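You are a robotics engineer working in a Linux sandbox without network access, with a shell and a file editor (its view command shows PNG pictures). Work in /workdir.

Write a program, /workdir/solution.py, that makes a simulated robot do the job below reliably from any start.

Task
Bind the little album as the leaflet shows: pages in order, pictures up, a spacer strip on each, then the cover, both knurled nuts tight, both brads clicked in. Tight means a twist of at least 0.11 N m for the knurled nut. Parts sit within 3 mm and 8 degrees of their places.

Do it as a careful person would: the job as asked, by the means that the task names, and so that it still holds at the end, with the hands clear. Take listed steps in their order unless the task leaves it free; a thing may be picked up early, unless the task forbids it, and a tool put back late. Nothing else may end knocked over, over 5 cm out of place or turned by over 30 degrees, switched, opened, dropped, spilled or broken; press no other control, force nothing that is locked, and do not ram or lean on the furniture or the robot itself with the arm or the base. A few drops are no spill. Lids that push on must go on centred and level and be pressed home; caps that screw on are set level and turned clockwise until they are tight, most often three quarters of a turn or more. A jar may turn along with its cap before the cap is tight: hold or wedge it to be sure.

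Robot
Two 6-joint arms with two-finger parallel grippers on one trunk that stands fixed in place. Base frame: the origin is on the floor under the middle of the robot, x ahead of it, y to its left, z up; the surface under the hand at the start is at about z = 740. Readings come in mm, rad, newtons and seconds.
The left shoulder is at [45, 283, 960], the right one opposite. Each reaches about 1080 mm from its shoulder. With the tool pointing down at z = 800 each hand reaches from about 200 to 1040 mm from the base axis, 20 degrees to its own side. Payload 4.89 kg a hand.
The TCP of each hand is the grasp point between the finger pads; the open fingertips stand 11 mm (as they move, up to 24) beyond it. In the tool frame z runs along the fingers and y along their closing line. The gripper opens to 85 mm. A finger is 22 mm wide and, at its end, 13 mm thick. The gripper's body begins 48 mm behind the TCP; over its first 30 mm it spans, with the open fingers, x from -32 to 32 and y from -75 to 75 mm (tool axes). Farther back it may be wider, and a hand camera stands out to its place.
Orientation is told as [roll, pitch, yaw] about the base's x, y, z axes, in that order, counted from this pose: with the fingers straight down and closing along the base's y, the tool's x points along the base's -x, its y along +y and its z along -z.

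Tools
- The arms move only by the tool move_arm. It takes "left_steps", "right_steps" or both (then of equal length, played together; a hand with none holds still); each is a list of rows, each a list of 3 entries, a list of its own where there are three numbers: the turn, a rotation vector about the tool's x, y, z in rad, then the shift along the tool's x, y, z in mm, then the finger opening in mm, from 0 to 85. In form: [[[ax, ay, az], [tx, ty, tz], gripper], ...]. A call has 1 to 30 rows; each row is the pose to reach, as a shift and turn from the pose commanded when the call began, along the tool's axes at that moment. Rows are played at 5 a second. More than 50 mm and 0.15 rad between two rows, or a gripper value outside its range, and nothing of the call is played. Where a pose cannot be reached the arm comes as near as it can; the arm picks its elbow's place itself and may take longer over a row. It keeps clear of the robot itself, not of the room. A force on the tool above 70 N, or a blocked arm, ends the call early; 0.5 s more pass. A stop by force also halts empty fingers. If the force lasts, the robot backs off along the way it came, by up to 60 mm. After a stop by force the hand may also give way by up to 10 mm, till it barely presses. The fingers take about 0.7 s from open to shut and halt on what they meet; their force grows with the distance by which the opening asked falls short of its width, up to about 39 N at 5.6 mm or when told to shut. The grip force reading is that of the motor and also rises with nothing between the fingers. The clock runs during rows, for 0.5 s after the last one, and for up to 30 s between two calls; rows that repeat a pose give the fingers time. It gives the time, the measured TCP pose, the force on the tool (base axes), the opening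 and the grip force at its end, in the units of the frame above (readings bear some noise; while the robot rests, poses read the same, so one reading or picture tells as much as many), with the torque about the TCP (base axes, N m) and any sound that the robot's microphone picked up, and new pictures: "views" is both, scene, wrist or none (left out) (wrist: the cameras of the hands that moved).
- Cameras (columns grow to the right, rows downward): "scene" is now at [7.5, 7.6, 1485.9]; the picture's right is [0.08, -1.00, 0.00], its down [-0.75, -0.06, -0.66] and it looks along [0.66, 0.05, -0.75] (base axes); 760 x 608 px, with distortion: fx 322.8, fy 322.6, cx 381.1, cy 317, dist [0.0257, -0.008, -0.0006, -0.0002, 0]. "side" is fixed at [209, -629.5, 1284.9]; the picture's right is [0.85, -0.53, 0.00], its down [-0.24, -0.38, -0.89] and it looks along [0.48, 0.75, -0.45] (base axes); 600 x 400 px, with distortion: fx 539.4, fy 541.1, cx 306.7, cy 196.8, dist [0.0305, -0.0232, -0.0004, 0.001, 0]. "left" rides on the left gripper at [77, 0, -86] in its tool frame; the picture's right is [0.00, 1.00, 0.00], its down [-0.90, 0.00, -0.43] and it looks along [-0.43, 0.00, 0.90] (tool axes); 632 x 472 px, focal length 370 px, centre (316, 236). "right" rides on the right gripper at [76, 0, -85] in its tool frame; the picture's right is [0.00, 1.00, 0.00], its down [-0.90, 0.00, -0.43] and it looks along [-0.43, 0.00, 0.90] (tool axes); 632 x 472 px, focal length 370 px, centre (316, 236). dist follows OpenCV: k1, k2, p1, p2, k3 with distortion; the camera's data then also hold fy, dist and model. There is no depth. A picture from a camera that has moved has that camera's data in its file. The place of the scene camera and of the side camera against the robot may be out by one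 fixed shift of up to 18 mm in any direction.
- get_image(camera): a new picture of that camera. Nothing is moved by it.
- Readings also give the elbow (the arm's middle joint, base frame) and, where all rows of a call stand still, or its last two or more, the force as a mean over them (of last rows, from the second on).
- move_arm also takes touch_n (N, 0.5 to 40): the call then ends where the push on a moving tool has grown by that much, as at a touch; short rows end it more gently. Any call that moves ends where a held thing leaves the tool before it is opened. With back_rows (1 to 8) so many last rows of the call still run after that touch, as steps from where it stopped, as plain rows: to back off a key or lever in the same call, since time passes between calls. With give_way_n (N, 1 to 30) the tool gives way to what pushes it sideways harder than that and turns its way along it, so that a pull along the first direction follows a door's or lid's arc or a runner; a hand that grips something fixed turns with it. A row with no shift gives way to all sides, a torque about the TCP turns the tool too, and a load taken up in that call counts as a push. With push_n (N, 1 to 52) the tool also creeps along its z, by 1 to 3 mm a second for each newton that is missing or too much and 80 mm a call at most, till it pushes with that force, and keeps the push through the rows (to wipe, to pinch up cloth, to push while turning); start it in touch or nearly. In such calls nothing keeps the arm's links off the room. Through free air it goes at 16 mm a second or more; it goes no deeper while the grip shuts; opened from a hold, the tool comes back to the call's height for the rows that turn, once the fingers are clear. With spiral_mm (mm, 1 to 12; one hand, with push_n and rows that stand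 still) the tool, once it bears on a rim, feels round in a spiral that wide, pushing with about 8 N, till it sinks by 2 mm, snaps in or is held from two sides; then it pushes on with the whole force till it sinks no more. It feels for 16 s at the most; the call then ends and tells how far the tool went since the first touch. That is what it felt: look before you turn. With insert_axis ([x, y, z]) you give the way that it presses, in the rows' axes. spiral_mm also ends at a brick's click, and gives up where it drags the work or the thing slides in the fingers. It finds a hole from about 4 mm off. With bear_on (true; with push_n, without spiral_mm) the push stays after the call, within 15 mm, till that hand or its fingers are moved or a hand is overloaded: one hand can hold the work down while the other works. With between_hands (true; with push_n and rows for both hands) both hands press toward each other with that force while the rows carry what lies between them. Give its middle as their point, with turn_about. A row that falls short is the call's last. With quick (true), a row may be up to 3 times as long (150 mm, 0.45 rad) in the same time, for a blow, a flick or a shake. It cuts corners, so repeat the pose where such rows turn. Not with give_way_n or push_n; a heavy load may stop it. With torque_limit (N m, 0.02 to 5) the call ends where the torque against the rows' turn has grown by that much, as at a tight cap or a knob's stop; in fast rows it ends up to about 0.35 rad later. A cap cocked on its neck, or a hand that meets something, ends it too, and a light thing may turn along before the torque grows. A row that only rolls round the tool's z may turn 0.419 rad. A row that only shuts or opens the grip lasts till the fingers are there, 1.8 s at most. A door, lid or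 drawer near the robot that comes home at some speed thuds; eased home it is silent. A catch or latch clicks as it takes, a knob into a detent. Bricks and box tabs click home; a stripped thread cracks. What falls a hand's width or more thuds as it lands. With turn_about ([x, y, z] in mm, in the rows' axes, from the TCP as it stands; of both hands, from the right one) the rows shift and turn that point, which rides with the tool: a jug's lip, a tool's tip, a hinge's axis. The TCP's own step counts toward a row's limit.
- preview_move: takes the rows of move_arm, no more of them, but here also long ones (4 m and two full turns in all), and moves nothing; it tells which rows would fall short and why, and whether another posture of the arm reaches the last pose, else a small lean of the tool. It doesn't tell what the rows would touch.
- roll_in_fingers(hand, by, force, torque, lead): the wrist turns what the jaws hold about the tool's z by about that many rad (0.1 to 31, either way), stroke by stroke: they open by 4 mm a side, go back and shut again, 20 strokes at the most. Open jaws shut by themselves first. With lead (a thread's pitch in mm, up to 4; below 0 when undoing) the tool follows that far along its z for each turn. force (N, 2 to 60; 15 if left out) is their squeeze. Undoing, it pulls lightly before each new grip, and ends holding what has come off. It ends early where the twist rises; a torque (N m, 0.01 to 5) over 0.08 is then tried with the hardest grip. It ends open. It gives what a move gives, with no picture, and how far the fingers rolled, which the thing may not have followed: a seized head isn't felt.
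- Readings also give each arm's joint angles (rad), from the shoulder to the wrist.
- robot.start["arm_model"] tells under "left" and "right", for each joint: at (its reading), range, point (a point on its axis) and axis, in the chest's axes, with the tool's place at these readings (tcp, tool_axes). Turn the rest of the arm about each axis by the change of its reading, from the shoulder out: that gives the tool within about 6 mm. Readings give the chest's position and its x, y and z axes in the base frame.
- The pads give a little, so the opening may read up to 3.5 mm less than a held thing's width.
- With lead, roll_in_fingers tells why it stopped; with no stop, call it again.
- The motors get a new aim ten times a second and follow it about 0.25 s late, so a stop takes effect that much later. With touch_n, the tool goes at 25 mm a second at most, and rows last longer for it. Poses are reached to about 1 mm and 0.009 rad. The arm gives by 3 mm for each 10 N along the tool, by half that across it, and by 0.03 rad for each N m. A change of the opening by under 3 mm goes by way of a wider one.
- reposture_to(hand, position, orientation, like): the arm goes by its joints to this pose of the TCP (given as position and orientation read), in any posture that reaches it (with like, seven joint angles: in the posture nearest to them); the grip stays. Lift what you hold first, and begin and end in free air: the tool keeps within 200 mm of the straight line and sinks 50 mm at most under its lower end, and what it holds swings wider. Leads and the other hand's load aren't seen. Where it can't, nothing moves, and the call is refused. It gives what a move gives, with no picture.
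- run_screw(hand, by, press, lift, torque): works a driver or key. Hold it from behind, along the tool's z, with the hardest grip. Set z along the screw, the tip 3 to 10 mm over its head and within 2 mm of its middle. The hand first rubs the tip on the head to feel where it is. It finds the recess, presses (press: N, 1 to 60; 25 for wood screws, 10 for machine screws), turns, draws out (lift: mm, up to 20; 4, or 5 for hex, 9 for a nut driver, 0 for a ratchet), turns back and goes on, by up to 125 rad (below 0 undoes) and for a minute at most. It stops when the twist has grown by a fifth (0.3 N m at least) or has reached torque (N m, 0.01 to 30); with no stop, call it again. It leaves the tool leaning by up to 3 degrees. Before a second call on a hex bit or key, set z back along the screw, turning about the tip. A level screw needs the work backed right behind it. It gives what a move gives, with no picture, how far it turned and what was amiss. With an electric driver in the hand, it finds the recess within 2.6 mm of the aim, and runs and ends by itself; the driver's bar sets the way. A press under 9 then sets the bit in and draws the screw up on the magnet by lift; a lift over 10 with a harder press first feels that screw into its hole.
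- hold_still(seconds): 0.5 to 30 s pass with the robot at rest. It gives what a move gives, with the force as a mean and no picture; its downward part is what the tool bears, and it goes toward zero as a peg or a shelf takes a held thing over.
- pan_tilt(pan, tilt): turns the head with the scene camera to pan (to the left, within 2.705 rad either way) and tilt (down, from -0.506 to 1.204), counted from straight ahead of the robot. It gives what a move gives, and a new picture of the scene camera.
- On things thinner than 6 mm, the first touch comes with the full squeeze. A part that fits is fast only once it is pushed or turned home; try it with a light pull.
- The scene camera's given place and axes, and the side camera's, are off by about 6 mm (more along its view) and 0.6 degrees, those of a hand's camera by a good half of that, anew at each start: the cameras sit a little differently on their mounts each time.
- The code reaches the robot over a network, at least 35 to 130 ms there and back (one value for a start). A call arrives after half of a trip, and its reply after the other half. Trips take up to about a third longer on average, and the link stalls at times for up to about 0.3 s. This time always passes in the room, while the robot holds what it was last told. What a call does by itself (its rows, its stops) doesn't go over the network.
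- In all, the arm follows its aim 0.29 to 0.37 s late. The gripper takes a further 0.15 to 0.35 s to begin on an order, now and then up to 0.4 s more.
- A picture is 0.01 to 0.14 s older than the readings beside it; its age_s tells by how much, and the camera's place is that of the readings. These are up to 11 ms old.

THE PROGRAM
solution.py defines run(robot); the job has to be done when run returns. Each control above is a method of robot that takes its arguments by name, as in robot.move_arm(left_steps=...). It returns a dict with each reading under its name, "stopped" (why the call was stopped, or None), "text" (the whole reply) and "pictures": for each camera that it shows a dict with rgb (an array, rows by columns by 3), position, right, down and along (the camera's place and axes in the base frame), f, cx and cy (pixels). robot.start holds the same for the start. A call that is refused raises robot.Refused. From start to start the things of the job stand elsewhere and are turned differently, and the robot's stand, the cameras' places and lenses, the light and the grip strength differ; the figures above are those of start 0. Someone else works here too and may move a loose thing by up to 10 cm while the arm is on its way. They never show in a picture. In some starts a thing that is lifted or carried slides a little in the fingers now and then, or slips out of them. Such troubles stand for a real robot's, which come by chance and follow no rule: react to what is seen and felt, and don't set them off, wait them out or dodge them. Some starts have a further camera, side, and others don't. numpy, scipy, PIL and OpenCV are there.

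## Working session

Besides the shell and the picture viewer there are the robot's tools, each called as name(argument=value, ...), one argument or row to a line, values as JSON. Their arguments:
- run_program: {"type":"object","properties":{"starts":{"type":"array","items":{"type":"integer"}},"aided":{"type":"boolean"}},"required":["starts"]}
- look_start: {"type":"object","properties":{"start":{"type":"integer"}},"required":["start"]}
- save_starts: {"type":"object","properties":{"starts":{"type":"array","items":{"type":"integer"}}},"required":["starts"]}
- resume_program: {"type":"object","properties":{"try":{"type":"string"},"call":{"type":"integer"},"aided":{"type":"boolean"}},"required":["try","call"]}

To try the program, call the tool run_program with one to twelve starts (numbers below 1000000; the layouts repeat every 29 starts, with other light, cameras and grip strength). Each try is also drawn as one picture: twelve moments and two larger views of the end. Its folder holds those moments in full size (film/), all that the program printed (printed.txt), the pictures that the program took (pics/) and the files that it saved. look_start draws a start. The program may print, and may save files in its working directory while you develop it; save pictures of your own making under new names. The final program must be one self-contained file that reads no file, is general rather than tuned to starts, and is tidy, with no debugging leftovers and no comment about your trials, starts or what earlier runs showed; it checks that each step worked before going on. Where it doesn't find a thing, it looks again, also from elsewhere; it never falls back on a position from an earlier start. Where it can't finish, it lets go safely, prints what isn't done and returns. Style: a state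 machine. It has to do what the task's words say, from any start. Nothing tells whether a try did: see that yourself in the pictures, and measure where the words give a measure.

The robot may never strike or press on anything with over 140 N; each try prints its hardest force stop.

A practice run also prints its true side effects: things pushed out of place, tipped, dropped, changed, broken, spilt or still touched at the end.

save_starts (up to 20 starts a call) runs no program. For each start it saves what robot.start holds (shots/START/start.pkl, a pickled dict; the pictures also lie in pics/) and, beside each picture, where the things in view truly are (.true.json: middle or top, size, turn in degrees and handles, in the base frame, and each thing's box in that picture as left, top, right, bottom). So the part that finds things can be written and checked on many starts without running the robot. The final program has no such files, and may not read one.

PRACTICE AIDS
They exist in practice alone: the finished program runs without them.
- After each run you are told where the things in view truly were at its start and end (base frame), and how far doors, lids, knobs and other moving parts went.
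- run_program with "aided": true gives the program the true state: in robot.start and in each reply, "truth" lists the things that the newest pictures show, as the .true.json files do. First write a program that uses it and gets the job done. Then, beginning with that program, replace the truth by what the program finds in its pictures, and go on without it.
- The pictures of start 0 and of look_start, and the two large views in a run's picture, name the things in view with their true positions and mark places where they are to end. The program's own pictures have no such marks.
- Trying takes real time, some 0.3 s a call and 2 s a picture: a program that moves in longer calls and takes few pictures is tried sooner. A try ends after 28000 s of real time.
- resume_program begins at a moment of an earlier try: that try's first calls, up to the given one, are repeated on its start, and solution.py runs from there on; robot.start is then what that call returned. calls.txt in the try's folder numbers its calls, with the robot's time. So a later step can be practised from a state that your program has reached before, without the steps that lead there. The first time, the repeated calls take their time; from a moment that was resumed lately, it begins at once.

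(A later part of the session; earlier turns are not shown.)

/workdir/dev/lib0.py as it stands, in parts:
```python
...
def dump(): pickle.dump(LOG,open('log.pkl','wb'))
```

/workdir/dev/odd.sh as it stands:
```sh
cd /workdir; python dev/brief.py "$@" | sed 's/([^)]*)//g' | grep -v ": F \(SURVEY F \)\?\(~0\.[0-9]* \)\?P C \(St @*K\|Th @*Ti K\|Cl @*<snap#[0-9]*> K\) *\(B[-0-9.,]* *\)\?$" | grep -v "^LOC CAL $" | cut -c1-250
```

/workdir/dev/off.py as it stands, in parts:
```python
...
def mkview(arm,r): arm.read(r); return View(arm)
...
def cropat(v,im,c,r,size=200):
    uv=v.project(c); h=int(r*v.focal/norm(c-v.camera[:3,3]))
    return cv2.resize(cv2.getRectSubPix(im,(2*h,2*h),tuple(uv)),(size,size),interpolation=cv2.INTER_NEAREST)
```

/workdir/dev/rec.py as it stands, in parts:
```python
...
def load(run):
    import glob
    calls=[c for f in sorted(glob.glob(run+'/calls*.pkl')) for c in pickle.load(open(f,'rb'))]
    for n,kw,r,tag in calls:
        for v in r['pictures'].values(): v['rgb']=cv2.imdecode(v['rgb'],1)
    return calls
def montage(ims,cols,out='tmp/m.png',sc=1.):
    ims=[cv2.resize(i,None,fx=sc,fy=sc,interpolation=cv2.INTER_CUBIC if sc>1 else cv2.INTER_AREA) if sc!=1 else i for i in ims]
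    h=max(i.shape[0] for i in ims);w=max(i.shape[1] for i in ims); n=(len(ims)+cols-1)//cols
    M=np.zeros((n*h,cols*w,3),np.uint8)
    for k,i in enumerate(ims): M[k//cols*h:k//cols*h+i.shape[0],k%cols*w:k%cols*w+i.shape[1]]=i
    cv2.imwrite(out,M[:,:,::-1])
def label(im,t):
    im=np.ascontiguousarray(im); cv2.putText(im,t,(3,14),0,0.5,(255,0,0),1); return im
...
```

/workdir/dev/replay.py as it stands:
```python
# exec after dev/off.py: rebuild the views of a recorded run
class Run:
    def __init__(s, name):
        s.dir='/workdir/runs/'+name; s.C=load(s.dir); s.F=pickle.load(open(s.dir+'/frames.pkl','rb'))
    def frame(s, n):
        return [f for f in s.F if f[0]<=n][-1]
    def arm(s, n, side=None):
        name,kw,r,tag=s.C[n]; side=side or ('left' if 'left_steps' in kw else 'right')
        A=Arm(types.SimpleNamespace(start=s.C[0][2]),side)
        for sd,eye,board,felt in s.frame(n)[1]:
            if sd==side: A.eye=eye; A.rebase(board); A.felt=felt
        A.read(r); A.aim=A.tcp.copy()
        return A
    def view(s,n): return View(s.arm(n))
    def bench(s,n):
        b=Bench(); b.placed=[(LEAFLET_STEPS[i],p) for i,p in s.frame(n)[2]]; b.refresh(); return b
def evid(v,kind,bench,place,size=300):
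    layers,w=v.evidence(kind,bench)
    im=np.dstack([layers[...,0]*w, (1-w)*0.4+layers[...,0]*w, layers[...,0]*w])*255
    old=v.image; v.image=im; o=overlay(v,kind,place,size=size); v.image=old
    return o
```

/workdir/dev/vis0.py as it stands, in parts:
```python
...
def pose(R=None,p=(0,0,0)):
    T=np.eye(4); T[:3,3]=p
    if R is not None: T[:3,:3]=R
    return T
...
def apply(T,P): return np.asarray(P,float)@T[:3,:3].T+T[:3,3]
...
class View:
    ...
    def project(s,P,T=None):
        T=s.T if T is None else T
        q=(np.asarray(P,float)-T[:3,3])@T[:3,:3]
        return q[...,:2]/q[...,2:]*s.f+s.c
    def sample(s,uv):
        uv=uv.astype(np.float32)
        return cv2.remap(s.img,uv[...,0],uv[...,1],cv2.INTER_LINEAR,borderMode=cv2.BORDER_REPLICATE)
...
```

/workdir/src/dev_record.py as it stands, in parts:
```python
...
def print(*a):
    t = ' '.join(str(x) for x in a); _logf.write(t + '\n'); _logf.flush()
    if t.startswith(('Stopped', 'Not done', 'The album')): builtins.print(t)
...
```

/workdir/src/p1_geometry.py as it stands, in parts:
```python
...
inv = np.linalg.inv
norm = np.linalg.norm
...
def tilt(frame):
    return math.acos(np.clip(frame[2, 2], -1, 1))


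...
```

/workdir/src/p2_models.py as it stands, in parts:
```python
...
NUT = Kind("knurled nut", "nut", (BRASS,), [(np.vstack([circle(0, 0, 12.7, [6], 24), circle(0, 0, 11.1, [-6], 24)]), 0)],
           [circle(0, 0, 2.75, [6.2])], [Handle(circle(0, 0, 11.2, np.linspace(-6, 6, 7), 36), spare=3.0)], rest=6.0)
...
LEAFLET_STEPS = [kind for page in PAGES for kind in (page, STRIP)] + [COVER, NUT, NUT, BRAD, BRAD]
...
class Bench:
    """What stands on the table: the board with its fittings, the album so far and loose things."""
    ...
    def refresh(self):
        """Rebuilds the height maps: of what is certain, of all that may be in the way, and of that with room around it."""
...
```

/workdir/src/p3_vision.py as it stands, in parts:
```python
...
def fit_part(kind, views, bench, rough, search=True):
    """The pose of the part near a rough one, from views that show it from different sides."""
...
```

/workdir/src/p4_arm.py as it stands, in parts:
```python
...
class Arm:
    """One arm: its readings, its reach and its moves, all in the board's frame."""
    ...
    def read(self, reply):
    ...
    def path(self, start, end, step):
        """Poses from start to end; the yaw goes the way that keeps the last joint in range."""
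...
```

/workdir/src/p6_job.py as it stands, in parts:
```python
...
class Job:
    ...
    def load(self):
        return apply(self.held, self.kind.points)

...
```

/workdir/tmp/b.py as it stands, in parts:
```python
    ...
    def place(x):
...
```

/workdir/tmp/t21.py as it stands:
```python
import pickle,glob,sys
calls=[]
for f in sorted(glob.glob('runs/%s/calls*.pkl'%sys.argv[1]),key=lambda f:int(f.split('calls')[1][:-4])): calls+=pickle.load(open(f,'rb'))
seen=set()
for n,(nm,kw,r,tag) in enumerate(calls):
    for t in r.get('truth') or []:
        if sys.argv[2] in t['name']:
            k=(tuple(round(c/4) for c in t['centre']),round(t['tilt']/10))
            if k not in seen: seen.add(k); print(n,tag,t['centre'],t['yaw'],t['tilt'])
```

```bash
cd /workdir; cat > tmp/t22.py <<'E'
exec(open('dev/off.py').read()); exec(open('dev/replay.py').read())
R=Run('021_start35'); ims=[]
def crops(R,ns):
  for n in ns:
    v=R.view(n); A=R.arm(n)
    for t in R.C[n][2].get('truth') or []:
        if 'nut' in t['name']:
            c=apply(inv(A.board),t['centre']); uv=v.project(c)
            if 30<uv[0]<600 and 30<uv[1]<440 and norm(c-v.camera[:3,3])<215:
                ims.append(label(cropat(v,R.C[n][2]['pictures'][A.side]['rgb'],c,22,260),'%d tilt %d'%(n,t['tilt'])))
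crops(R,[428,429,430,431,491,492,493,519,520,521,530,531,532])
montage(ims,5)
E
python tmp/t22.py 2>&1 | tail -3
```

```text
  File "<string>", line 14, in view
  File "<string>", line 413, in __init__
KeyError: 'right'
```

```bash
cd /workdir; sed -i "s/    v=R.view(n); A=R.arm(n)/    if not R.C[n][2]['pictures']: continue\n    v=R.view(n); A=R.arm(n)/; s/crops(R,\[428/crops(R,[413,414,415,416,417,424,425,426,427,428/" tmp/t22.py; python tmp/t22.py 2>&1 | tail -3
```

```text
(no output)
```

View /workdir/tmp/m.png

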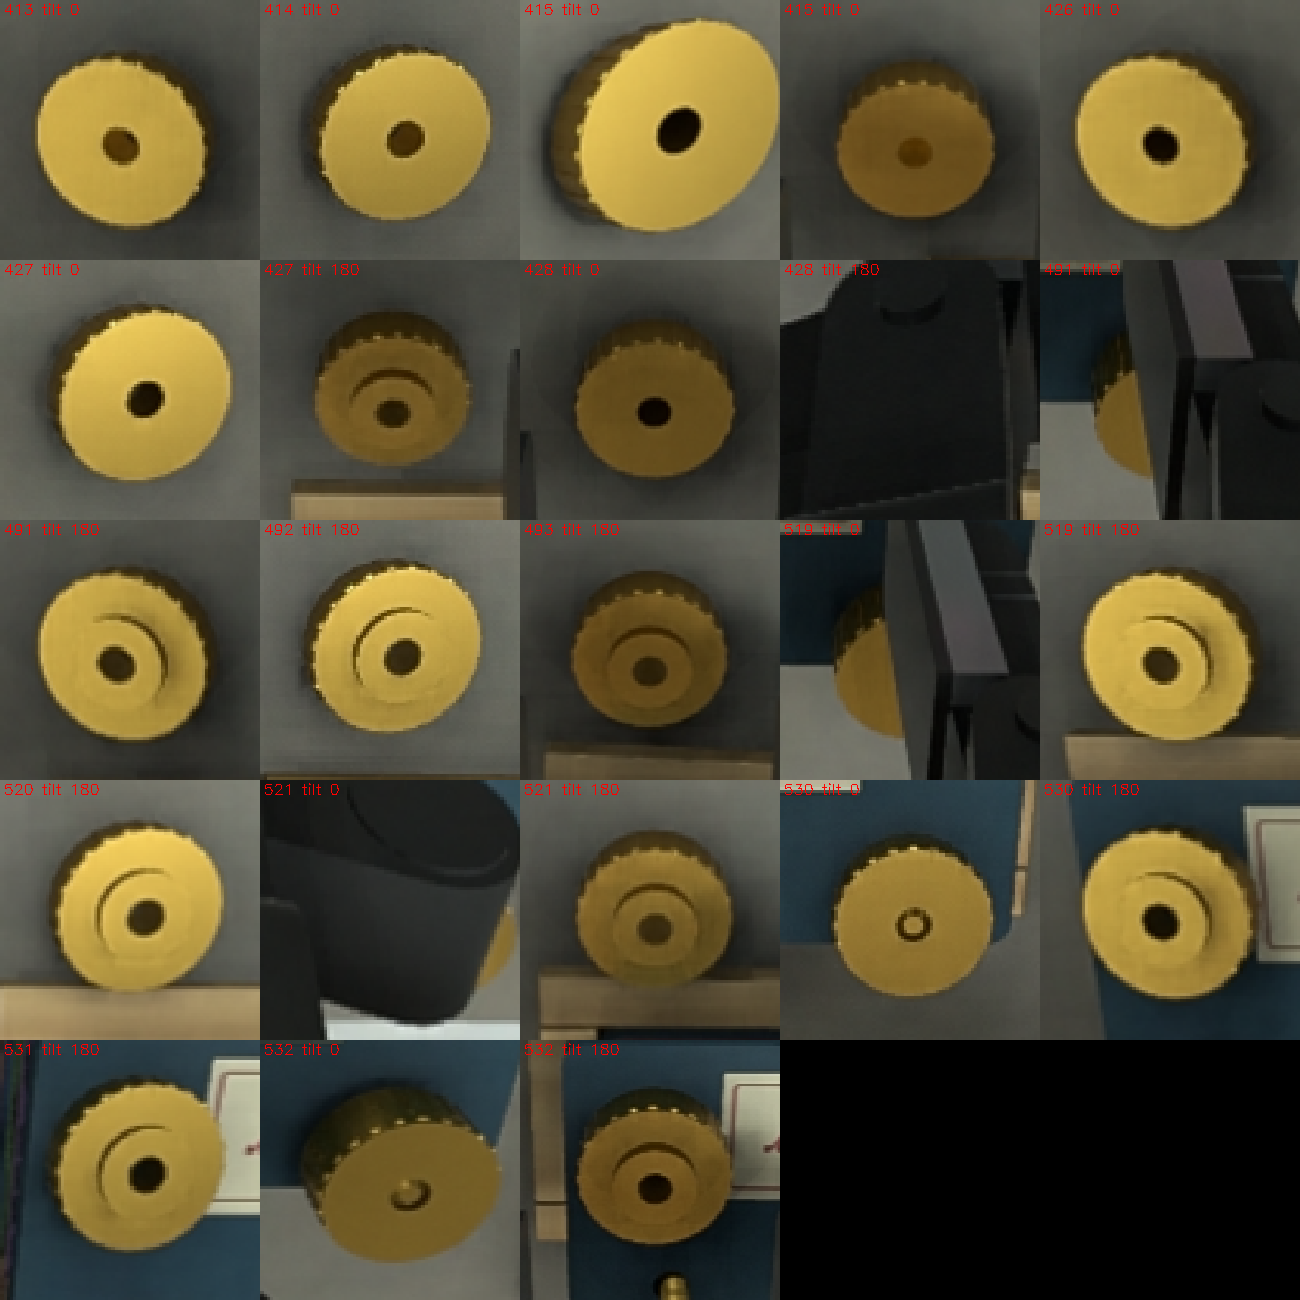

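```bash
cd /workdir; ls runs; du -sh runs; nproc; free -g | head -2; cat > tmp/collect.py <<'E'
# collect the pairs of close views of every FIND step of every recorded run, with the truth
exec(open('dev/off.py').read()); exec(open('dev/replay.py').read())
import os,re
out=[]
for d in sorted(glob.glob('runs/0*')):
    name=os.path.basename(d)
    if not glob.glob(d+'/calls*.pkl') or not os.path.exists(d+'/frames.pkl'): continue
    try: R=Run(name)
    except Exception as e: print(name,e); continue
    last=[]; count=0
    for l in open(d+'/log.txt'):
        m=re.match(r"   #(\d+) .*'views'",l)
        if m: last.append(int(m.group(1)))
        if l.startswith(' * seen knurled'):
            ns=last[-2:]
            try: A=R.arm(ns[0]); views=[R.view(n) for n in ns]
            except Exception as e: continue
            c=np.array([float(x) for x in re.search(r'at \[(.*?)\]',l).group(1).split()])
            T=[t for n in ns for t in R.C[n][2].get('truth') or [] if 'nut' in t['name']]
            if not T: continue
            t=min(T,key=lambda t:norm(apply(inv(A.board),t['centre'])-c))
            out.append(dict(run=name,ns=ns,side=A.side,start={**R.C[0][2],'pictures':{k:{**v,'rgb':None} for k,v in R.C[0][2]['pictures'].items()}},cal=(A.eye,A.board,A.felt),replies=[R.C[n][2] for n in ns],placed=R.frame(ns[0])[2],seen=c,true=apply(inv(A.board),t['centre']),tilt=t['tilt']))
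            count+=1
    print(name,count,flush=True)
for d in out:
    d['replies']=[{**r,'pictures':{k:{**v,'rgb':cv2.imencode('.png',v['rgb'])[1]} for k,v in r['pictures'].items()}} for r in d['replies']]
pickle.dump(out,open('tmp/nuts.pkl','wb'))
E
sed -i "s/sorted(glob.glob(run+'\/calls\*.pkl'))/sorted(glob.glob(run+'\/calls*.pkl'),key=lambda f:(len(f),f))/" dev/rec.py; python tmp/collect.py 2>&1 | tr '\n' ';'; ls -la tmp/nuts.pkl tmp/data_*.pkl
```

```text
003_start0
004_start0
005_start0
005_start4
006_start0
006_start4
007_start0
008_start0
009_start23
010_start23
011_start23
012_start23
013_start1
013_start15
013_start18
013_start4
014_start37
014_start38
014_start45
014_start48
014_start50
014_start53
014_start55
014_start56
015_start9
016_start58
016_start65
016_start66
016_start81
017_start58
017_start65
017_start66
017_start74
017_start79
017_start81
018_start29
018_start30
018_start32
018_start33
018_start40
018_start44
018_start51
018_start77
019_start33
020_start33
020_start41
020_start44
020_start51
021_start31
021_start35
021_start36
021_start39
021_start42
021_start43
022_start42
023_start35
023_start39
023_start42
2.1G	runs
2
               total        used        free      shared  buff/cache   available
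Mem:               3           0           3           0           0           3
016_start65 0;016_start66 0;016_start81 0;017_start66 0;018_start32 2;018_start40 3;018_start77 2;019_start33 0;020_start33 2;020_start41 2;020_start44 2;020_start51 3;021_start31 10;021_start35 17;021_start36 0;021_start39 0;021_start42 4;021_start43 18;022_start42 15;023_start35 4;023_start39 2;023_start42 2;-rw-r--r-- 1 agent agent 21683091 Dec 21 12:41 tmp/data_cover.pkl
-rw-r--r-- 1 agent agent 21683353 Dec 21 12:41 tmp/data_page.pkl
-rw-r--r-- 1 agent agent 61202731 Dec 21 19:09 tmp/nuts.pkl
```

```bash
cd /workdir; cat > tmp/nutlib.py <<'E'
exec(open('dev/off.py').read()); exec(open('dev/replay.py').read())
def nuts():
    for d in pickle.load(open('tmp/nuts.pkl','rb')):
        for r in d['replies']:
            for v in r['pictures'].values(): v['rgb']=cv2.imdecode(v['rgb'],1)
        A=Arm(types.SimpleNamespace(start=d['start']),d['side']); A.eye,A.board,A.felt=d['cal']
        d['views']=[mkview(A,r) for r in d['replies']]
        b=Bench(); b.placed=[(LEAFLET_STEPS[i],p) for i,p in d['placed']]; b.refresh(); d['bench']=b
        yield d
E
cat > tmp/t23.py <<'E'
exec(open('tmp/nutlib.py').read())
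def collar(views, place):
    out=[]
    for view in views:
        eye = apply(inv(place), view.camera[:3, 3])
        rays = math.atan2(eye[1], eye[0]) + np.linspace(-0.7, 0.7, 9)
        grid = np.array([[[r * math.cos(a), r * math.sin(a), 5.0] for r in np.arange(2, 11.1, 0.25)] for a in rays])
        light = view.sample(view.image[..., 0], apply(place, grid))
        groove = 1 - light / (cv2.morphologyEx(light, cv2.MORPH_CLOSE, np.ones((1, 15))) + 1)
        out.append(np.median(groove[:, 8:-8].max(axis=1)))
    return out
ims=[]
for d in nuts():
    s=fit_part(NUT,d['views'],d['bench'],pose(d['seen']))
    print(d['run'],d['ns'],'tilt true',d['tilt'],'seen %.0f'%math.degrees(tilt(s.place)),s.level,'err',s.place[:3,3]-d['true'],'collar',np.array(collar(d['views'],s.place)),'agr %.2f'%s.agreement,flush=True)
E
python tmp/t23.py
```

```text
018_start32 [249, 250] tilt true 0 seen 0 True err [-0.31  0.1  -0.1 ] collar [0.01 0.01] agr 0.98
018_start32 [303, 304] tilt true 0 seen 0 True err [-0.32 -0.7  -0.1 ] collar [0.01 0.01] agr 0.98
018_start40 [265, 266] tilt true 29 seen 37 False err [-0.49 -0.3   1.26] collar [0.01 0.02] agr 0.91
018_start40 [280, 281] tilt true 0 seen 0 True err [-0.16  0.34 -0.  ] collar [0.01 0.01] agr 0.97
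018_start40 [340, 341] tilt true 0 seen 0 True err [-0.42  0.25 -0.  ] collar [0.01 0.01] agr 0.98
018_start77 [256, 257] tilt true 0 seen 0 True err [-0.11 -0.24  0.1 ] collar [0.01 0.01] agr 0.98
018_start77 [314, 315] tilt true 0 seen 0 True err [-0.4  -0.36  0.1 ] collar [0.01 0.01] agr 0.91
020_start33 [337, 338] tilt true 0 seen 0 True err [-0.36 -0.22  0.2 ] collar [0.01 0.01] agr 0.97
020_start33 [390, 391] tilt true 0 seen 0 True err [-0.35  0.06  0.2 ] collar [0.02 0.01] agr 0.97
020_start41 [257, 258] tilt true 0 seen 0 True err [-0.49  0.05 -0.1 ] collar [0.01 0.01] agr 0.97
020_start41 [328, 329] tilt true 0 seen 0 True err [ 0.44  0.16 -0.1 ] collar [0.01 0.01] agr 0.95
020_start44 [299, 300] tilt true 0 seen 0 True err [-0.09  0.39  0.2 ] collar [0.01 0.01] agr 0.93
020_start44 [360, 361] tilt true 0 seen 0 True err [-0.25 -0.18  0.2 ] collar [0.01 0.01] agr 0.97
020_start51 [288, 289] tilt true 0 seen 0 True err [0.24 0.34 0.2 ] collar [0.01 0.  ] agr 0.97
020_start51 [353, 354] tilt true 0 seen 0 True err [-0.37  0.23  0.2 ] collar [0.01 0.01] agr 0.91
020_start51 [367, 368] tilt true 0 seen 0 True err [ 0.33 -0.18  0.2 ] collar [0.01 0.01] agr 0.96
021_start31 [386, 387] tilt true 0 seen 0 True err [-0.11  0.07  0.1 ] collar [0.01 0.01] agr 0.94
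021_start31 [397, 398] tilt true 0 seen 0 True err [ 0.35 -0.51  0.1 ] collar [0.01 0.01] agr 0.96
021_start31 [408, 409] tilt true 0 seen 0 True err [-0.12 -0.37  0.1 ] collar [0.01 0.01] agr 0.94
021_start31 [420, 421] tilt true 0 seen 0 True err [-0.3   0.02  0.1 ] collar [0.01 0.01] agr 0.96
021_start31 [473, 474] tilt true 0 seen 0 True err [ 1.05 -0.23  0.1 ] collar [0.01 0.01] agr 0.64
021_start31 [483, 484] tilt true 0 seen 66 False err [0.82 0.54 6.61] collar [0.01 0.01] agr 0.68
021_start31 [493, 494] tilt true 0 seen 0 True err [ 1.13 -0.23  0.1 ] collar [0.01 0.01] agr 0.64
021_start31 [503, 504] tilt true 0 seen 0 True err [ 0.75 -0.22  0.1 ] collar [0.01 0.01] agr 0.84
021_start31 [513, 514] tilt true 0 seen 0 True err [ 0.1  -0.38  0.1 ] collar [0.01 0.01] agr 0.95
021_start31 [527, 528] tilt true 0 seen 0 True err [ 0.53  0.35 -0.6 ] collar [0.03 0.01] agr 0.94
021_start35 [413, 414] tilt true 0 seen 0 True err [0.36 0.29 0.2 ] collar [0.02 0.01] agr 0.97
021_start35 [426, 427] tilt true 0 seen 0 True err [0.38 0.32 0.2 ] collar [0.02 0.01] agr 0.96
021_start35 [491, 492] tilt true 180 seen 0 True err [-0.21 -0.1   0.2 ] collar [0.46 0.45] agr 0.89
021_start35 [519, 520] tilt true 180 seen 0 True err [0.01 0.43 0.2 ] collar [0.45 0.42] agr 0.91
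021_start35 [530, 531] tilt true 180 seen 0 True err [-0.37  0.59 -0.5 ] collar [0.43 0.45] agr 0.88
021_start35 [633, 634] tilt true 180 seen 12 False err [-0.34 -0.95 -2.42] collar [0.48 0.46] agr 0.93
021_start35 [724, 725] tilt true 180 seen 12 False err [ 0.43 -0.71 -2.07] collar [0.5  0.45] agr 0.93
021_start35 [814, 815] tilt true 180 seen 13 False err [ 0.3  -0.96 -1.65] collar [0.48 0.44] agr 0.93
021_start35 [903, 904] tilt true 180 seen 16 False err [ 0.01 -0.29 -1.54] collar [0.43 0.45] agr 0.93
021_start35 [906, 907] tilt true 180 seen 12 False err [-0.   -0.29 -1.88] collar [0.48 0.45] agr 0.94
021_start35 [996, 997] tilt true 180 seen 13 False err [ 0.29 -0.03 -1.67] collar [0.47 0.45] agr 0.93
021_start35 [1087, 1088] tilt true 180 seen 15 False err [-0.11 -0.11 -1.8 ] collar [0.43 0.43] agr 0.94
021_start35 [1177, 1178] tilt true 180 seen 12 False err [ 0.52 -0.34 -2.58] collar [0.49 0.45] agr 0.94
021_start35 [1267, 1268] tilt true 180 seen 12 False err [-0.34 -0.32 -2.2 ] collar [0.49 0.46] agr 0.94
021_start35 [1356, 1357] tilt true 180 seen 31 False err [ 1.35  0.6  -0.8 ] collar [0.46 0.06] agr 0.94
021_start35 [1359, 1360] tilt true 180 seen 14 False err [ 0.2  -0.18 -1.5 ] collar [0.42 0.44] agr 0.93
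021_start35 [1448, 1449] tilt true 180 seen 12 False err [ 0.39 -1.01 -2.25] collar [0.48 0.44] agr 0.94
021_start42 [312, 313] tilt true 0 seen 0 True err [-0.25 -0.22  0.1 ] collar [0.01 0.01] agr 0.97
021_start42 [325, 326] tilt true 33 seen 37 False err [-0.   -0.12  0.4 ] collar [0.01 0.01] agr 0.97
021_start42 [336, 337] tilt true 0 seen 0 True err [0.39 0.3  0.1 ] collar [0.01 0.01] agr 0.97
021_start42 [390, 391] tilt true 0 seen 0 True err [-0.08  0.14  0.1 ] collar [0.01 0.  ] agr 0.91
021_start43 [438, 439] tilt true 0 seen 0 True err [-0.2  -0.61  0.1 ] collar [0.01 0.01] agr 0.95
021_start43 [454, 455] tilt true 0 seen 0 True err [-0.2   0.38  0.1 ] collar [0.01 0.01] agr 0.95
021_start43 [466, 467] tilt true 0 seen 0 True err [ 0.15 -0.16  0.1 ] collar [0.01 0.01] agr 0.94
021_start43 [531, 532] tilt true 0 seen 0 True err [0.47 0.26 0.1 ] collar [0.01 0.01] agr 0.86
021_start43 [545, 546] tilt true 5 seen 0 True err [ 0.56 -0.21 -0.9 ] collar [0.01 0.01] agr 0.85
021_start43 [551, 552] tilt true 5 seen 0 True err [ 0.51 -0.42 -0.9 ] collar [0.01 0.01] agr 0.92
021_start43 [556, 557] tilt true 5 seen 7 False err [-0.12 -0.6   2.13] collar [0.01 0.01] agr 0.92
021_start43 [562, 563] tilt true 5 seen 5 False err [-0.3  -0.58  2.12] collar [0.01 0.01] agr 0.94bash:  2450 Killed                     python tmp/t23.py
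```

```bash
cd /workdir; sed -i "s/    for d in pickle.load(open('tmp\/nuts.pkl','rb')):/    D=pickle.load(open('tmp\/nuts.pkl','rb'))\n    while D:\n        d=D.pop(0)/" tmp/nutlib.py; n=$(grep -n "#545 " runs/021_start43/log.txt | tail -1 | cut -d: -f1); sed -n "$((n-12)),$((n+50))p" runs/021_start43/log.txt | cut -c1-220; python dev/rec.py runs/021_start43 3 0.7 - 545-547 551-553
```

```text
   #535 t1288 r n2 g34  [562.2, -443.1, 776.0] [-0.002, -0.005, 0.005] w 35.0 0.0 F [0.4, 0.4, -1.3] Tz 0.01 
   #536 t1289 r n2 g34  [561.0, -444.2, 777.1] [0.0, 0.003, 0.005] w 35.0 0.0 F [-0.1, 0.6, 0.0] Tz 0.0 
   #537 t1290 r n2 g34  [561.0, -443.8, 776.0] [0.0, 0.003, 0.005] w 35.0 0.0 F [-0.2, 0.4, -0.2] Tz 0.0 
   #538 t1292 r n1 g14  [561.0, -443.9, 775.9] [0.0, 0.003, 0.005] w 21.5 28.3 F [0.1, 0.0, 0.6] Tz -0.02 
CARRY knurled nut #539
   #539 t1293 r n2 g14  [561.8, -444.3, 799.4] [0.0, 0.003, 0.005] w 21.5 28.4 F [-0.1, 0.3, -0.1] Tz -0.01 
   #540 t1296 r n10 g36 {'views': 'wrist'} [698.7, -132.9, 840.9] [0.003, 0.002, 0.271] w 36.7 0.0 F [-0.3, 0.9, 0.2] Tz 0.0 ['forced: the held thing left the tool']
   #541 t1297 r n1 g30  [698.6, -133.2, 840.9] [0.003, 0.002, 0.271] w 30.9 0.0 F [0.2, 0.4, 0.2] Tz -0.03 
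   #542 t1298 r n3 g30  [701.0, -132.9, 881.4] [0.003, 0.002, 0.271] w 30.9 0.1 F [-0.3, -0.5, 0.5] Tz -0.01 
FIND knurled nut #543
   #543 t1300 r n3 g28 {'views': 'wrist'} [735.2, -80.4, 841.6] [0.0, -0.004, 0.012] w 27.7 0.0 F [0.5, -0.3, 0.1] Tz 0.0 
   #544 t1302 r n4 g28 {'views': 'wrist'} [734.4, -190.9, 841.4] [0.002, -0.004, 0.012] w 27.7 0.1 F [-0.3, -0.2, -0.7] Tz 0.01 
   #545 t1303 r n3 g28 {'views': 'wrist'} [723.1, -123.9, 849.9] [0.0, -0.004, 0.014] w 27.7 0.0 F [0.5, -0.3, -0.5] Tz 0.01 
   #546 t1305 r n4 g28 {'views': 'wrist'} [725.3, -234.4, 847.4] [0.001, -0.004, 0.012] w 27.7 0.1 F [0.8, 0.2, 0.2] Tz 0.0 
 * seen knurled nut at [  1.94 -75.94   6.  ] yaw 0.00 tilt 0.00 level True agr 0.85
PLAN knurled nut #547
 * plan right at [  1.94 -75.94  28.83] ang [-1.31  0.    0.  ] w 22.3 open 34.3 cost 0.8 -> seat [ 20. -36.  52.] yaw 0.00 tilt 0.00
PICK knurled nut #547
   #547 t1311 r n13 g34 {'views': 'wrist'} [685.6, -171.1, 836.1] [0.004, 0.002, -1.3] w 34.7 0.1 F [0.2, -0.3, 0.4] Tz 0.0 
 * before [ 0.19 -1.36  0.  ] 0.000 0.620
   #548 t1312 r n2 g34  [684.3, -172.9, 838.4] [0.0, -0.007, -1.3] w 34.7 0.0 F [-0.1, 0.0, 0.6] Tz 0.0 
   #549 t1317 r n21 g34 {'touch_n': 3} [683.8, -173.7, 780.3] [0.002, -0.005, -1.299] w 34.7 0.2 F [-0.1, 0.1, 2.0] Tz 0.01 ['stopped in row 21 (right hand): the force on the tool changed by as much as was asked; the com
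FIND knurled nut #550
   #550 t1319 r n4 g34  [682.6, -173.8, 837.5] [0.0, -0.007, -1.3] w 34.7 0.1 F [-0.1, -0.2, 1.5] Tz 0.0 
   #551 t1322 r n11 g28 {'views': 'wrist'} [721.8, -118.6, 840.5] [0.002, 0.0, 0.01] w 27.5 0.0 F [0.4, -0.2, 0.1] Tz -0.07 
   #552 t1323 r n4 g28 {'views': 'wrist'} [724.4, -229.4, 839.9] [0.002, -0.001, 0.009] w 27.5 0.0 F [-0.7, 0.2, -0.6] Tz 0.01 
 * seen knurled nut at [  1.67 -76.17   6.  ] yaw 0.00 tilt 0.00 level True agr 0.92
PLAN knurled nut #553
 * plan right at [  1.67 -76.17  28.83] ang [1.31 0.   0.  ] w 22.3 open 34.3 cost 3.7 -> seat [ 20. -36.  52.] yaw 0.00 tilt 0.00
PICK knurled nut #553
   #553 t1330 r n13 g34 {'views': 'wrist'} [683.3, -172.8, 826.2] [-0.002, -0.002, 1.32] w 35.1 0.0 F [-0.3, -0.5, 0.3] Tz 0.01 
 * before [-0.21  1.52  0.  ] 0.000 0.987
   #554 t1334 r n17 g34 {'touch_n': 3} [682.5, -173.1, 780.4] [0.0, -0.002, 1.32] w 35.1 0.4 F [0.5, -0.1, 1.6] Tz 0.01 ['stopped in row 17 (right hand): the force on the tool changed by as much as was asked; the command
FIND knurled nut #555
   #555 t1336 r n4 g34  [682.0, -173.3, 827.0] [-0.002, -0.002, 1.32] w 35.1 0.1 F [-0.1, -0.1, 0.3] Tz 0.01 
   #556 t1338 r n11 g28 {'views': 'wrist'} [720.7, -119.5, 840.0] [0.002, 0.0, 0.014] w 27.5 0.1 F [0.6, -0.2, -0.3] Tz -0.02 
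   #557 t1340 r n4 g28 {'views': 'wrist'} [722.1, -227.9, 839.7] [0.002, 0.0, 0.005] w 27.5 0.0 F [0.1, -0.1, -0.1] Tz -0.03 
 * seen knurled nut at [  1.6  -76.17   6.  ] yaw -0.00 tilt 0.00 level True agr 0.92
PLAN knurled nut #558
 * plan right at [  1.6  -76.17  28.83] ang [-1.31  0.    0.  ] w 22.3 open 34.3 cost 4.7 -> seat [ 20. -36.  52.] yaw 0.00 tilt 0.00
PICK knurled nut #558
   #558 t1346 r n13 g34 {'views': 'wrist'} [682.1, -175.0, 838.7] [0.0, -0.003, -1.297] w 34.7 0.1 F [-0.4, 0.3, 0.5] Tz 0.02 
 * before [ 0.19 -1.33  0.  ] 0.000 0.686
   #559 t1347 r n2 g34  [683.7, -172.9, 838.4] [-0.002, -0.003, -1.297] w 34.7 0.0 F [0.9, 0.8, 0.3] Tz 0.0 
   #560 t1352 r n21 g34 {'touch_n': 3} [684.3, -173.4, 780.5] [0.002, -0.003, -1.297] w 34.7 0.1 F [-0.8, 0.1, 0.9] Tz 0.01 ['stopped in row 21 (right hand): the force on the tool changed by as much as was asked; the com
FIND knurled nut #561
   #561 t1354 r n4 g34  [684.0, -172.0, 836.7] [0.0, -0.003, -1.297] w 34.7 0.0 F [-0.7, 0.7, -0.6] Tz -0.02 
   #562 t1356 r n11 g28 {'views': 'wrist'} [720.9, -121.0, 839.4] [-0.002, 0.002, 0.009] w 27.5 0.0 F [-0.3, 0.2, -0.1] Tz 0.0 
   #563 t1358 r n4 g28 {'views': 'wrist'} [719.2, -231.8, 842.7] [0.002, -0.002, 0.008] w 27.5 0.0 F [-0.2, -0.3, -0.7] Tz -0.01 
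 * seen knurled nut at [  1.45 -76.14   6.  ] yaw 0.00 tilt 0.00 level True agr 0.93
PLAN knurled nut #564
 * plan right at [  1.45 -76.14  28.83] ang [1.31 0.   0.  ] w 22.3 open 34.3 cost 7.7 -> seat [ 20. -36.  52.] yaw 0.00 tilt 0.00
PICK knurled nut #564
   #564 t1364 r n13 g34 {'views': 'wrist'} [683.6, -170.7, 824.0] [0.0, 0.0, 1.316] w 34.7 0.0 F [0.0, 0.5, 0.3] Tz 0.01 
 * before [-0.06  1.5   0.  ] 0.000 0.970
   #565 t1365 r n2 g34  [684.2, -173.1, 827.1] [-0.002, 0.0, 1.316] w 34.7 0.0 F [-0.4, -1.2, -0.1] Tz 0.0 
   #566 t1370 r n17 g34 {'touch_n': 3} [686.3, -172.7, 780.3] [0.0, 0.0, 1.316] w 34.7 0.1 F [0.1, 0.3, 1.6] Tz 0.0 ['stopped in row 17 (right hand): the force on the tool changed by as much as was asked; the commanded p
FIND knurled nut #567
   #567 t1371 r n4 g34  [686.4, -173.2, 825.5] [-0.002, 0.0, 1.316] w 34.7 0.1 F [-0.4, -0.1, 0.4] Tz 0.02 
   #568 t1374 r n11 g28 {'views': 'wrist'} [720.0, -119.4, 839.7] [-0.002, 0.002, 0.008] w 27.6 0.0 F [-0.3, 0.0, -1.3] Tz 0.0 
   #569 t1376 r n4 g28 {'views': 'wrist'} [722.0, -227.2, 839.3] [0.0, 0.002, 0.009] w 27.6 0.0 F [0.3, 0.8, 0.3] Tz 0.01 
 * seen knurled nut at [  1.68 -76.14   6.  ] yaw 0.00 tilt 0.00 level True agr 0.92
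PLAN knurled nut #570
```

View /workdir/tmp/m.png

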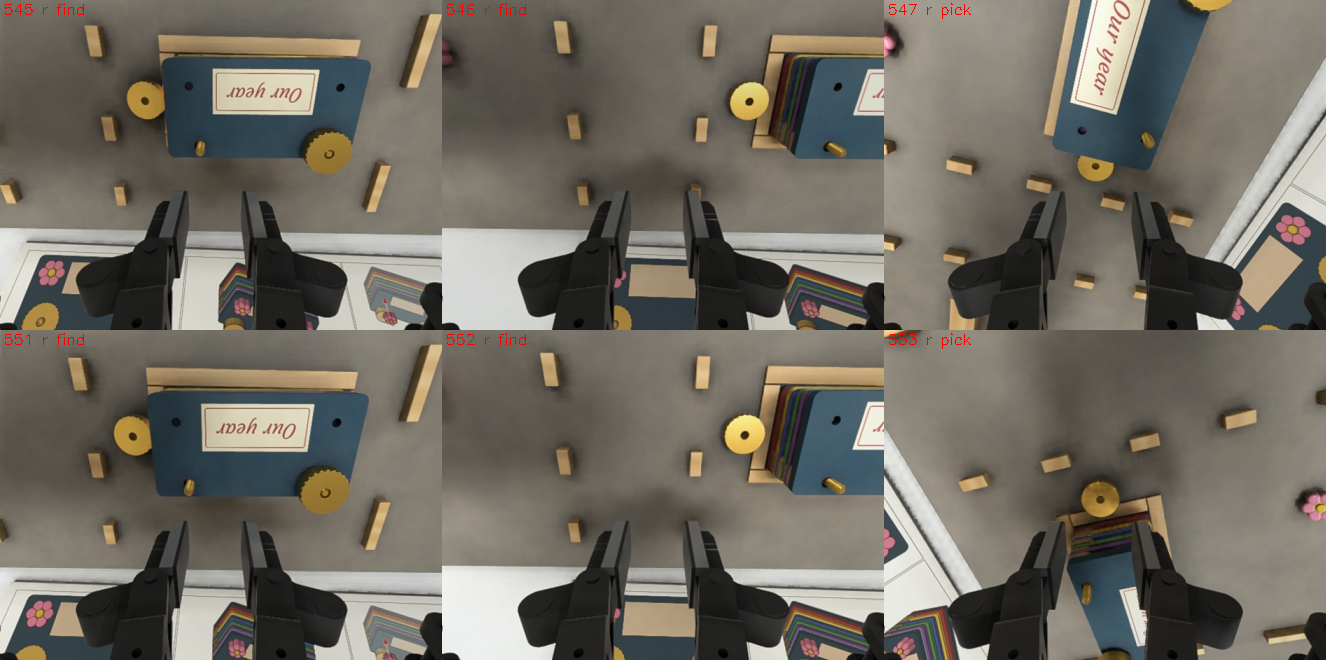

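```bash
cd /workdir; sh dev/odd.sh 021_start39 021_start36 | tail -22 | cut -c1-200; grep -n "LOST\|left the tool" runs/021_start39/log.txt | tail -1 | cut -c1-100;  n=$(grep -n "left the tool" runs/021_start39/log.txt | tail -1 | cut -d: -f1); sed -n "$((n)),$((n+150))p" runs/021_start39/log.txt | grep -v "^[A-Z]" | grep "\* \|touch_n\|g[0-9] " | cut -c1-200 | head -50
```

```text
== 021_start39
#18 red: F SURVEY F P C LOST#35 K  F F SURVEY F ~0.16 P C St K  
#72 spacer: F P C LOST#80 K  F ~0.41 P F ~0.40 P F ~0.41 P F ~0.41 P F ~0.40 P F ~0.40 P F ~0.41 P F ~0.40 P F ~0.41 P F ~0.39 P F ~0.41 P F ~0.41 P F ~0.39 P F ~0.41 Stopped in PLAN: the spacer strip
== 021_start36
#62 yellow: F P C LOST#73 K  F ~0.35 P C St K  
#116 blue: F P C LOST#125 K  F ~0.19 P C St K  
#183 spacer: F P C LOST#190 F P C St K  
#250 front: F P C LOST#257 K  F F F SURVEY F F SURVEY F F SURVEY F F SURVEY F F SURVEY Stopped in SURVEY: no front cover was found GIVEUP cpu 101.433755822 
134:   #80 t228 r n9 g30 {'views': 'wrist'} [752.2, 2.9, 839.7] [-0.007, 0.003, 1.567] w 30.6 0.0 F 
   #83 t232 r n2 g0  [756.3, 4.3, 846.0] [-0.003, -0.003, 1.567] w 0.0 17.4 F [0.4, -0.2, -0.1] Tz 0.0 
   #84 t237 r n22 g0 {'touch_n': 3} [757.0, 5.5, 785.6] [-0.003, -0.003, 1.567] w 0.0 13.6 F [0.2, -0.9, 0.5] Tz 0.0 ['stopped in row 22 (right hand): the force on the tool changed by as much as was a
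   #85 t238 r n2 g0  [756.8, 5.7, 813.9] [-0.003, -0.003, 1.565] w 0.0 17.5 F [-0.6, -0.2, -0.4] Tz 0.01 
 * board [ 0.12  0.3  -0.    0.13] 81 0.942
 * check spacer strip -0.300 [12.24 -1.18] -0.007 0.000
 * seen spacer strip at [ 32.25 -27.11   9.43] yaw -0.01 tilt 0.41 level False agr 0.98
 * plan right at [ 31.84 -69.4   28.99] ang [ 1.56  0.11 -0.  ] w 16.3 open 28.3 cost 8.8 -> ASIDE [ 80.   -20.     5.83] yaw 0.00 tilt 0.41
 * before [0.61 0.54 0.  ] -0.000 0.000
 * seen spacer strip at [ 32.44 -27.06   9.11] yaw -0.01 tilt 0.40 level False agr 0.98
 * plan right at [ 32.07 -69.35  28.99] ang [ 1.56  0.1  -0.  ] w 16.3 open 28.3 cost 8.7 -> ASIDE [ 80.   -20.     5.56] yaw -0.01 tilt 0.40
 * before [0.14 0.05 0.  ] 0.000 0.000
 * seen spacer strip at [ 32.14 -27.32  10.06] yaw -0.01 tilt 0.41 level False agr 0.98
 * plan right at [ 31.79 -65.56  30.07] ang [ 1.56 -0.1   0.  ] w 16.3 open 28.3 cost 8.7 -> ASIDE [ 80.   -20.     5.48] yaw -0.01 tilt 0.41
 * before [ 0.72 -0.04  0.  ] 0.001 0.963
   #98 t272 r n21 g28 {'touch_n': 3} [765.2, -59.6, 782.4] [0.004, 0.096, 1.557] w 27.8 0.2 F [0.4, 0.6, 0.5] Tz 0.01 ['stopped in row 21 (right hand): the force on the tool changed by as much as was 
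 * seen spacer strip at [ 32.07 -27.     9.95] yaw -0.01 tilt 0.41 level False agr 0.98
 * plan right at [ 31.67 -76.23  27.61] ang [ 1.56  0.36 -0.  ] w 16.3 open 28.3 cost 8.9 -> ASIDE [ 80.   -20.     9.01] yaw -0.01 tilt 0.41
 * before [0.19 0.24 0.  ] -0.001 0.000
 * seen spacer strip at [ 32.15 -27.19   9.64] yaw -0.01 tilt 0.40 level False agr 0.98
 * plan right at [ 31.72 -76.54  27.6 ] ang [ 1.56  0.36 -0.  ] w 16.3 open 28.3 cost 8.9 -> ASIDE [ 80.   -20.     8.68] yaw -0.01 tilt 0.40
 * before [0.31 0.35 0.  ] 0.001 0.000
 * seen spacer strip at [ 32.38 -27.07   9.22] yaw -0.01 tilt 0.40 level False agr 0.98
 * plan right at [ 32.   -76.55  27.61] ang [ 1.56  0.36 -0.  ] w 16.3 open 28.3 cost 8.9 -> ASIDE [ 80.  -20.    8.3] yaw -0.01 tilt 0.40
 * before [0.12 0.23 0.  ] -0.000 0.000
 * seen spacer strip at [ 32.2  -27.12   9.98] yaw -0.01 tilt 0.41 level False agr 0.98
 * plan right at [ 31.77 -76.32  27.61] ang [ 1.56  0.36 -0.  ] w 16.3 open 28.3 cost 8.9 -> ASIDE [ 80.   -20.     9.06] yaw -0.01 tilt 0.41
 * before [0.27 0.17 0.  ] 0.000 0.000
 * seen spacer strip at [ 32.27 -27.24  10.27] yaw -0.01 tilt 0.40 level False agr 0.98
 * plan right at [ 31.82 -76.31  27.62] ang [ 1.56  0.35 -0.  ] w 16.3 open 28.3 cost 8.9 -> ASIDE [ 80.   -20.     9.38] yaw -0.01 tilt 0.40
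 * before [ 0.23 -0.39  0.  ] 0.001 0.000
 * seen spacer strip at [ 32.15 -27.18   9.82] yaw -0.01 tilt 0.41 level False agr 0.98
 * plan right at [ 31.72 -76.4   27.62] ang [ 1.56  0.35 -0.  ] w 16.3 open 28.3 cost 8.9 -> ASIDE [ 80.   -20.     8.95] yaw -0.01 tilt 0.41
 * before [0.44 0.16 0.  ] -0.001 0.000
 * seen spacer strip at [ 32.29 -27.11   9.18] yaw -0.01 tilt 0.39 level False agr 0.98
 * plan right at [ 31.83 -76.62  27.61] ang [ 1.56  0.36 -0.  ] w 16.3 open 28.3 cost 8.9 -> ASIDE [ 80.   -20.     8.24] yaw -0.01 tilt 0.39
 * before [0.29 0.25 0.  ] 0.001 0.000
 * seen spacer strip at [ 32.37 -27.03  10.42] yaw -0.01 tilt 0.41 level False agr 0.98
 * plan right at [ 31.95 -76.08  27.61] ang [ 1.56  0.36 -0.  ] w 16.3 open 28.3 cost 8.9 -> ASIDE [ 80.   -20.     9.48] yaw -0.01 tilt 0.41
 * before [ 0.03 -0.76  0.  ] 0.001 0.000
 * seen spacer strip at [ 32.45 -27.15  10.02] yaw -0.01 tilt 0.41 level False agr 0.98
 * plan right at [ 32.02 -76.29  27.63] ang [ 1.56  0.35 -0.  ] w 16.3 open 28.3 cost 8.9 -> ASIDE [ 80.   -20.     9.16] yaw -0.01 tilt 0.41
 * before [ 0.08 -0.08  0.  ] -0.000 0.000
 * seen spacer strip at [ 32.14 -27.33   9.85] yaw -0.01 tilt 0.39 level False agr 0.98
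 * plan right at [ 31.72 -76.61  27.6 ] ang [ 1.56  0.36 -0.  ] w 16.3 open 28.3 cost 8.9 -> ASIDE [ 80.   -20.     8.89] yaw -0.01 tilt 0.39
 * before [0.31 0.55 0.  ] 0.000 0.000
 * seen spacer strip at [ 32.13 -27.15   9.71] yaw -0.01 tilt 0.41 level False agr 0.98
```

```bash
cd /workdir; n=$(grep -n "left the tool" runs/021_start36/log.txt | tail -1 | cut -d: -f1); sed -n "$((n)),$((n+60))p" runs/021_start36/log.txt | cut -c1-170 | head -60; python tmp/t21.py 021_start36 "front cover"; python dev/rec.py runs/021_start36 3 0.7 - 258-272
```

```text
   #257 t635 l n9 g70 {'views': 'wrist'} [633.1, 5.4, 833.1] [-0.002, 0.004, 1.572] w 69.8 0.0 F [-0.1, 0.8, -0.7] Tz 0.0 ['forced: the held thing left the tool']
   #258 t637 l n1 g64  [633.0, 5.2, 833.1] [-0.002, 0.004, 1.572] w 64.2 0.1 F [-0.2, 0.9, 0.0] Tz 0.01 
   #259 t638 l n3 g64  [632.9, 5.3, 873.0] [-0.002, 0.004, 1.572] w 64.2 0.1 F [0.3, 0.6, 0.6] Tz -0.01 
CHECK front cover #260
   #260 t640 l n2 g0  [656.1, 5.7, 845.4] [0.004, -0.005, 1.566] w 0.0 22.6 F [-0.4, 0.3, -0.8] Tz -0.04 
   #261 t643 l n11 g0 {'touch_n': 3} [656.0, 4.9, 814.8] [0.004, -0.005, 1.566] w 0.0 22.7 F [-0.1, 0.0, -0.4] Tz 0.0 
   #262 t644 l n1 g0  [655.7, 4.6, 821.4] [0.004, -0.005, 1.566] w 0.0 22.7 F [0.7, 0.1, 0.4] Tz 0.0 
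   #263 t646 l n4 g28 {'views': 'wrist'} [636.9, 37.0, 900.1] [0.004, -0.005, 1.566] w 27.9 0.1 F [0.4, 1.0, -0.3] Tz -0.01 
 * board [ 0.    0.17 -0.    0.06] 92 1.000
 * check front cover -4.700 [10.99 15.26] -0.061 0.198
FIND front cover #264
   #264 t650 l n13 g28  [434.6, 446.3, 970.2] [0.003, 0.003, -0.004] w 27.9 0.0 F [0.3, -0.1, -0.7] Tz 0.01 
   #265 t653 r n14 g28 {'views': 'wrist'} [577.3, 37.9, 870.3] [-0.002, 0.005, 1.571] w 28.0 0.0 F [-0.1, 0.7, -0.6] Tz 0.02 
   #266 t655 r n4 g28 {'views': 'wrist'} [688.0, 36.8, 871.6] [-0.002, 0.003, 1.571] w 28.0 0.1 F [-0.2, 1.1, -0.1] Tz 0.01 
FIND front cover #267
   #267 t658 r n4 g28 {'views': 'wrist'} [577.8, 37.9, 879.6] [0.001, 0.002, 1.571] w 28.0 0.0 F [0.4, 0.3, 0.0] Tz 0.0 
   #268 t659 r n4 g28 {'views': 'wrist'} [687.4, 36.6, 880.2] [0.001, 0.002, 1.571] w 28.0 0.1 F [-0.1, -0.7, 0.2] Tz 0.03 
FIND front cover #269
SURVEY front cover #269
   #269 t664 r n13 g28 {'views': 'wrist'} [508.8, -54.0, 984.2] [0.0, -0.001, 0.0] w 28.0 0.1 F [-1.4, -0.6, -0.8] Tz -0.01 
   #270 t667 r n8 g28 {'views': 'wrist'} [506.7, -304.7, 984.8] [0.0, -0.001, 0.002] w 28.0 0.0 F [-0.8, 0.2, 1.6] Tz 0.03 
   #271 t669 r n6 g28 {'views': 'wrist'} [707.6, -305.6, 986.1] [0.0, 0.0, 0.002] w 28.0 0.0 F [-0.7, -0.2, 0.5] Tz 0.01 
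   #272 t671 r n8 g28 {'views': 'wrist'} [707.8, -54.1, 984.9] [0.002, -0.002, -0.007] w 28.0 0.0 F [-0.7, -0.2, 0.7] Tz -0.03 
   #273 t675 r n13 g28  [431.6, -432.3, 968.7] [0.0, -0.002, -0.005] w 28.0 0.0 F [0.2, 0.2, -0.2] Tz 0.0 
   #274 t677 l n7 g28 {'views': 'wrist'} [508.2, 232.6, 986.9] [0.001, 0.003, -0.004] w 27.9 0.1 F [-0.7, -0.8, 0.2] Tz 0.0 
   #275 t679 l n7 g28 {'views': 'wrist'} [707.9, 231.8, 983.3] [0.001, 0.003, -0.004] w 27.9 0.0 F [0.3, -0.2, 0.2] Tz -0.02 
 * survey front cover [(0.52, array([16., 46.]))]
FIND front cover #276
   #276 t684 l n10 g28  [435.2, 447.2, 969.2] [0.0, 0.002, -0.004] w 27.9 0.1 F [0.7, -0.7, 0.2] Tz -0.02 
   #277 t688 r n15 g28 {'views': 'wrist'} [594.7, 82.7, 878.7] [-0.002, 0.003, 1.564] w 28.0 0.1 F [0.5, -0.2, -0.3] Tz -0.05 
   #278 t690 r n4 g28 {'views': 'wrist'} [704.6, 81.6, 879.7] [-0.002, 0.003, 1.564] w 28.0 0.1 F [-0.3, -0.3, -0.6] Tz 0.01 
FIND front cover #279
SURVEY front cover #279
   #279 t694 r n8 g28 {'views': 'wrist'} [468.5, 8.7, 984.3] [0.002, 0.002, 0.695] w 28.0 0.1 F [0.6, -0.4, 0.0] Tz -0.01 
   #280 t696 r n8 g28 {'views': 'wrist'} [465.9, -240.4, 984.6] [0.002, 0.002, 0.695] w 28.0 0.1 F [0.6, 0.4, 0.5] Tz 0.0 
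   #281 t698 r n6 g28 {'views': 'wrist'} [667.4, -241.3, 984.7] [0.002, 0.004, 0.695] w 28.0 0.1 F [-0.4, 0.0, 0.0] Tz 0.01 
   #282 t701 r n8 g28 {'views': 'wrist'} [666.4, 8.3, 984.8] [0.002, 0.004, 0.695] w 28.0 0.1 F [0.6, 0.1, -0.5] Tz -0.03 
   #283 t704 r n14 g28  [430.6, -435.2, 968.3] [-0.004, 0.0, -0.007] w 28.0 0.1 F [-0.8, 0.1, -0.8] Tz -0.06 
   #284 t706 l n7 g28 {'views': 'wrist'} [468.1, 294.8, 983.9] [0.005, 0.004, 0.698] w 27.9 0.2 F [0.8, -0.6, -0.8] Tz 0.01 
   #285 t709 l n7 g28 {'views': 'wrist'} [668.2, 294.7, 983.8] [0.004, 0.0, 0.697] w 27.9 0.2 F [-0.7, 0.0, -0.2] Tz 0.0 
 * survey front cover [(0.46, array([26., 50.]))]
FIND front cover #286
   #286 t713 l n8 g28  [433.9, 446.1, 968.3] [0.002, 0.003, 0.0] w 27.9 0.0 F [-0.1, -0.4, -0.5] Tz -0.04 
   #287 t717 r n16 g28 {'views': 'wrist'} [597.3, 67.2, 879.3] [0.004, -0.002, 1.916] w 28.0 0.0 F [0.5, 0.1, -0.2] Tz 0.02 
   #288 t719 r n4 g28 {'views': 'wrist'} [700.8, 103.0, 880.3] [0.0, 0.002, 1.914] w 28.0 0.0 F [-0.3, -1.0, 0.2] Tz -0.04 
FIND front cover #289
SURVEY front cover #289
   #289 t725 r n21 g28 {'views': 'wrist'} [546.2, -117.1, 985.2] [0.002, -0.004, -0.707] w 28.0 0.1 F [-0.5, -0.2, -0.1] Tz 0.05 
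   #290 t728 r n8 g28 {'views': 'wrist'} [544.5, -366.5, 985.4] [0.001, -0.001, -0.705] w 28.0 0.0 F [-0.1, 0.2, -0.2] Tz 0.0 
   #291 t730 r n7 g28 {'views': 'wrist'} [744.9, -368.8, 985.3] [0.0, -0.001, -0.705] w 28.0 0.1 F [-0.8, -0.4, 0.5] Tz -0.01 
   #292 t733 r n8 g28 {'views': 'wrist'} [747.0, -118.7, 985.5] [0.0, -0.003, -0.705] w 28.0 0.1 F [-0.2, 0.4, 0.4] Tz 0.02 
   #293 t736 r n13 g28  [430.8, -432.6, 969.2] [0.0, -0.004, -0.002] w 28.0 0.2 F [0.5, 0.2, -0.2] Tz 0.0 
   #294 t739 l n9 g28 {'views': 'wrist'} [544.3, 168.9, 984.6] [0.002, -0.002, -0.707] w 27.9 0.1 F [0.5, 0.1, 0.8] Tz -0.03 
   #295 t741 l n7 g28 {'views': 'wrist'} [743.3, 170.1, 984.1] [0.0, 0.0, -0.705] w 27.9 0.0 F [-0.2, 0.7, 0.1] Tz 0.02 
 * survey front cover [(0.61, array([12., 46.]))]
FIND front cover #296
   #296 t747 l n12 g28  [432.5, 445.9, 968.1] [0.002, -0.002, 0.0] w 27.9 0.1 F [0.3, -0.2, 0.3] Tz -0.01 
   #297 t750 r n15 g28 {'views': 'wrist'} [590.4, 83.8, 880.0] [0.0, 0.0, 1.564] w 28.0 0.1 F [-0.1, -0.8, 0.1] Tz 0.01 
   #298 t752 r n4 g28 {'views': 'wrist'} [700.8, 82.2, 880.5] [0.0, 0.0, 1.562] w 28.0 0.1 F [-0.7, 0.0, 0.0] Tz 0.01 
FIND front cover #299
0  [704.0, 300.0, 761.0] -90.0 0
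256 carry [704.0, 300.0, 778.0] -90.0 1
257 carry [644.0, 64.0, 790.0] -94.0 45
263 check [646.0, 66.0, 789.0] -90.0 44
```

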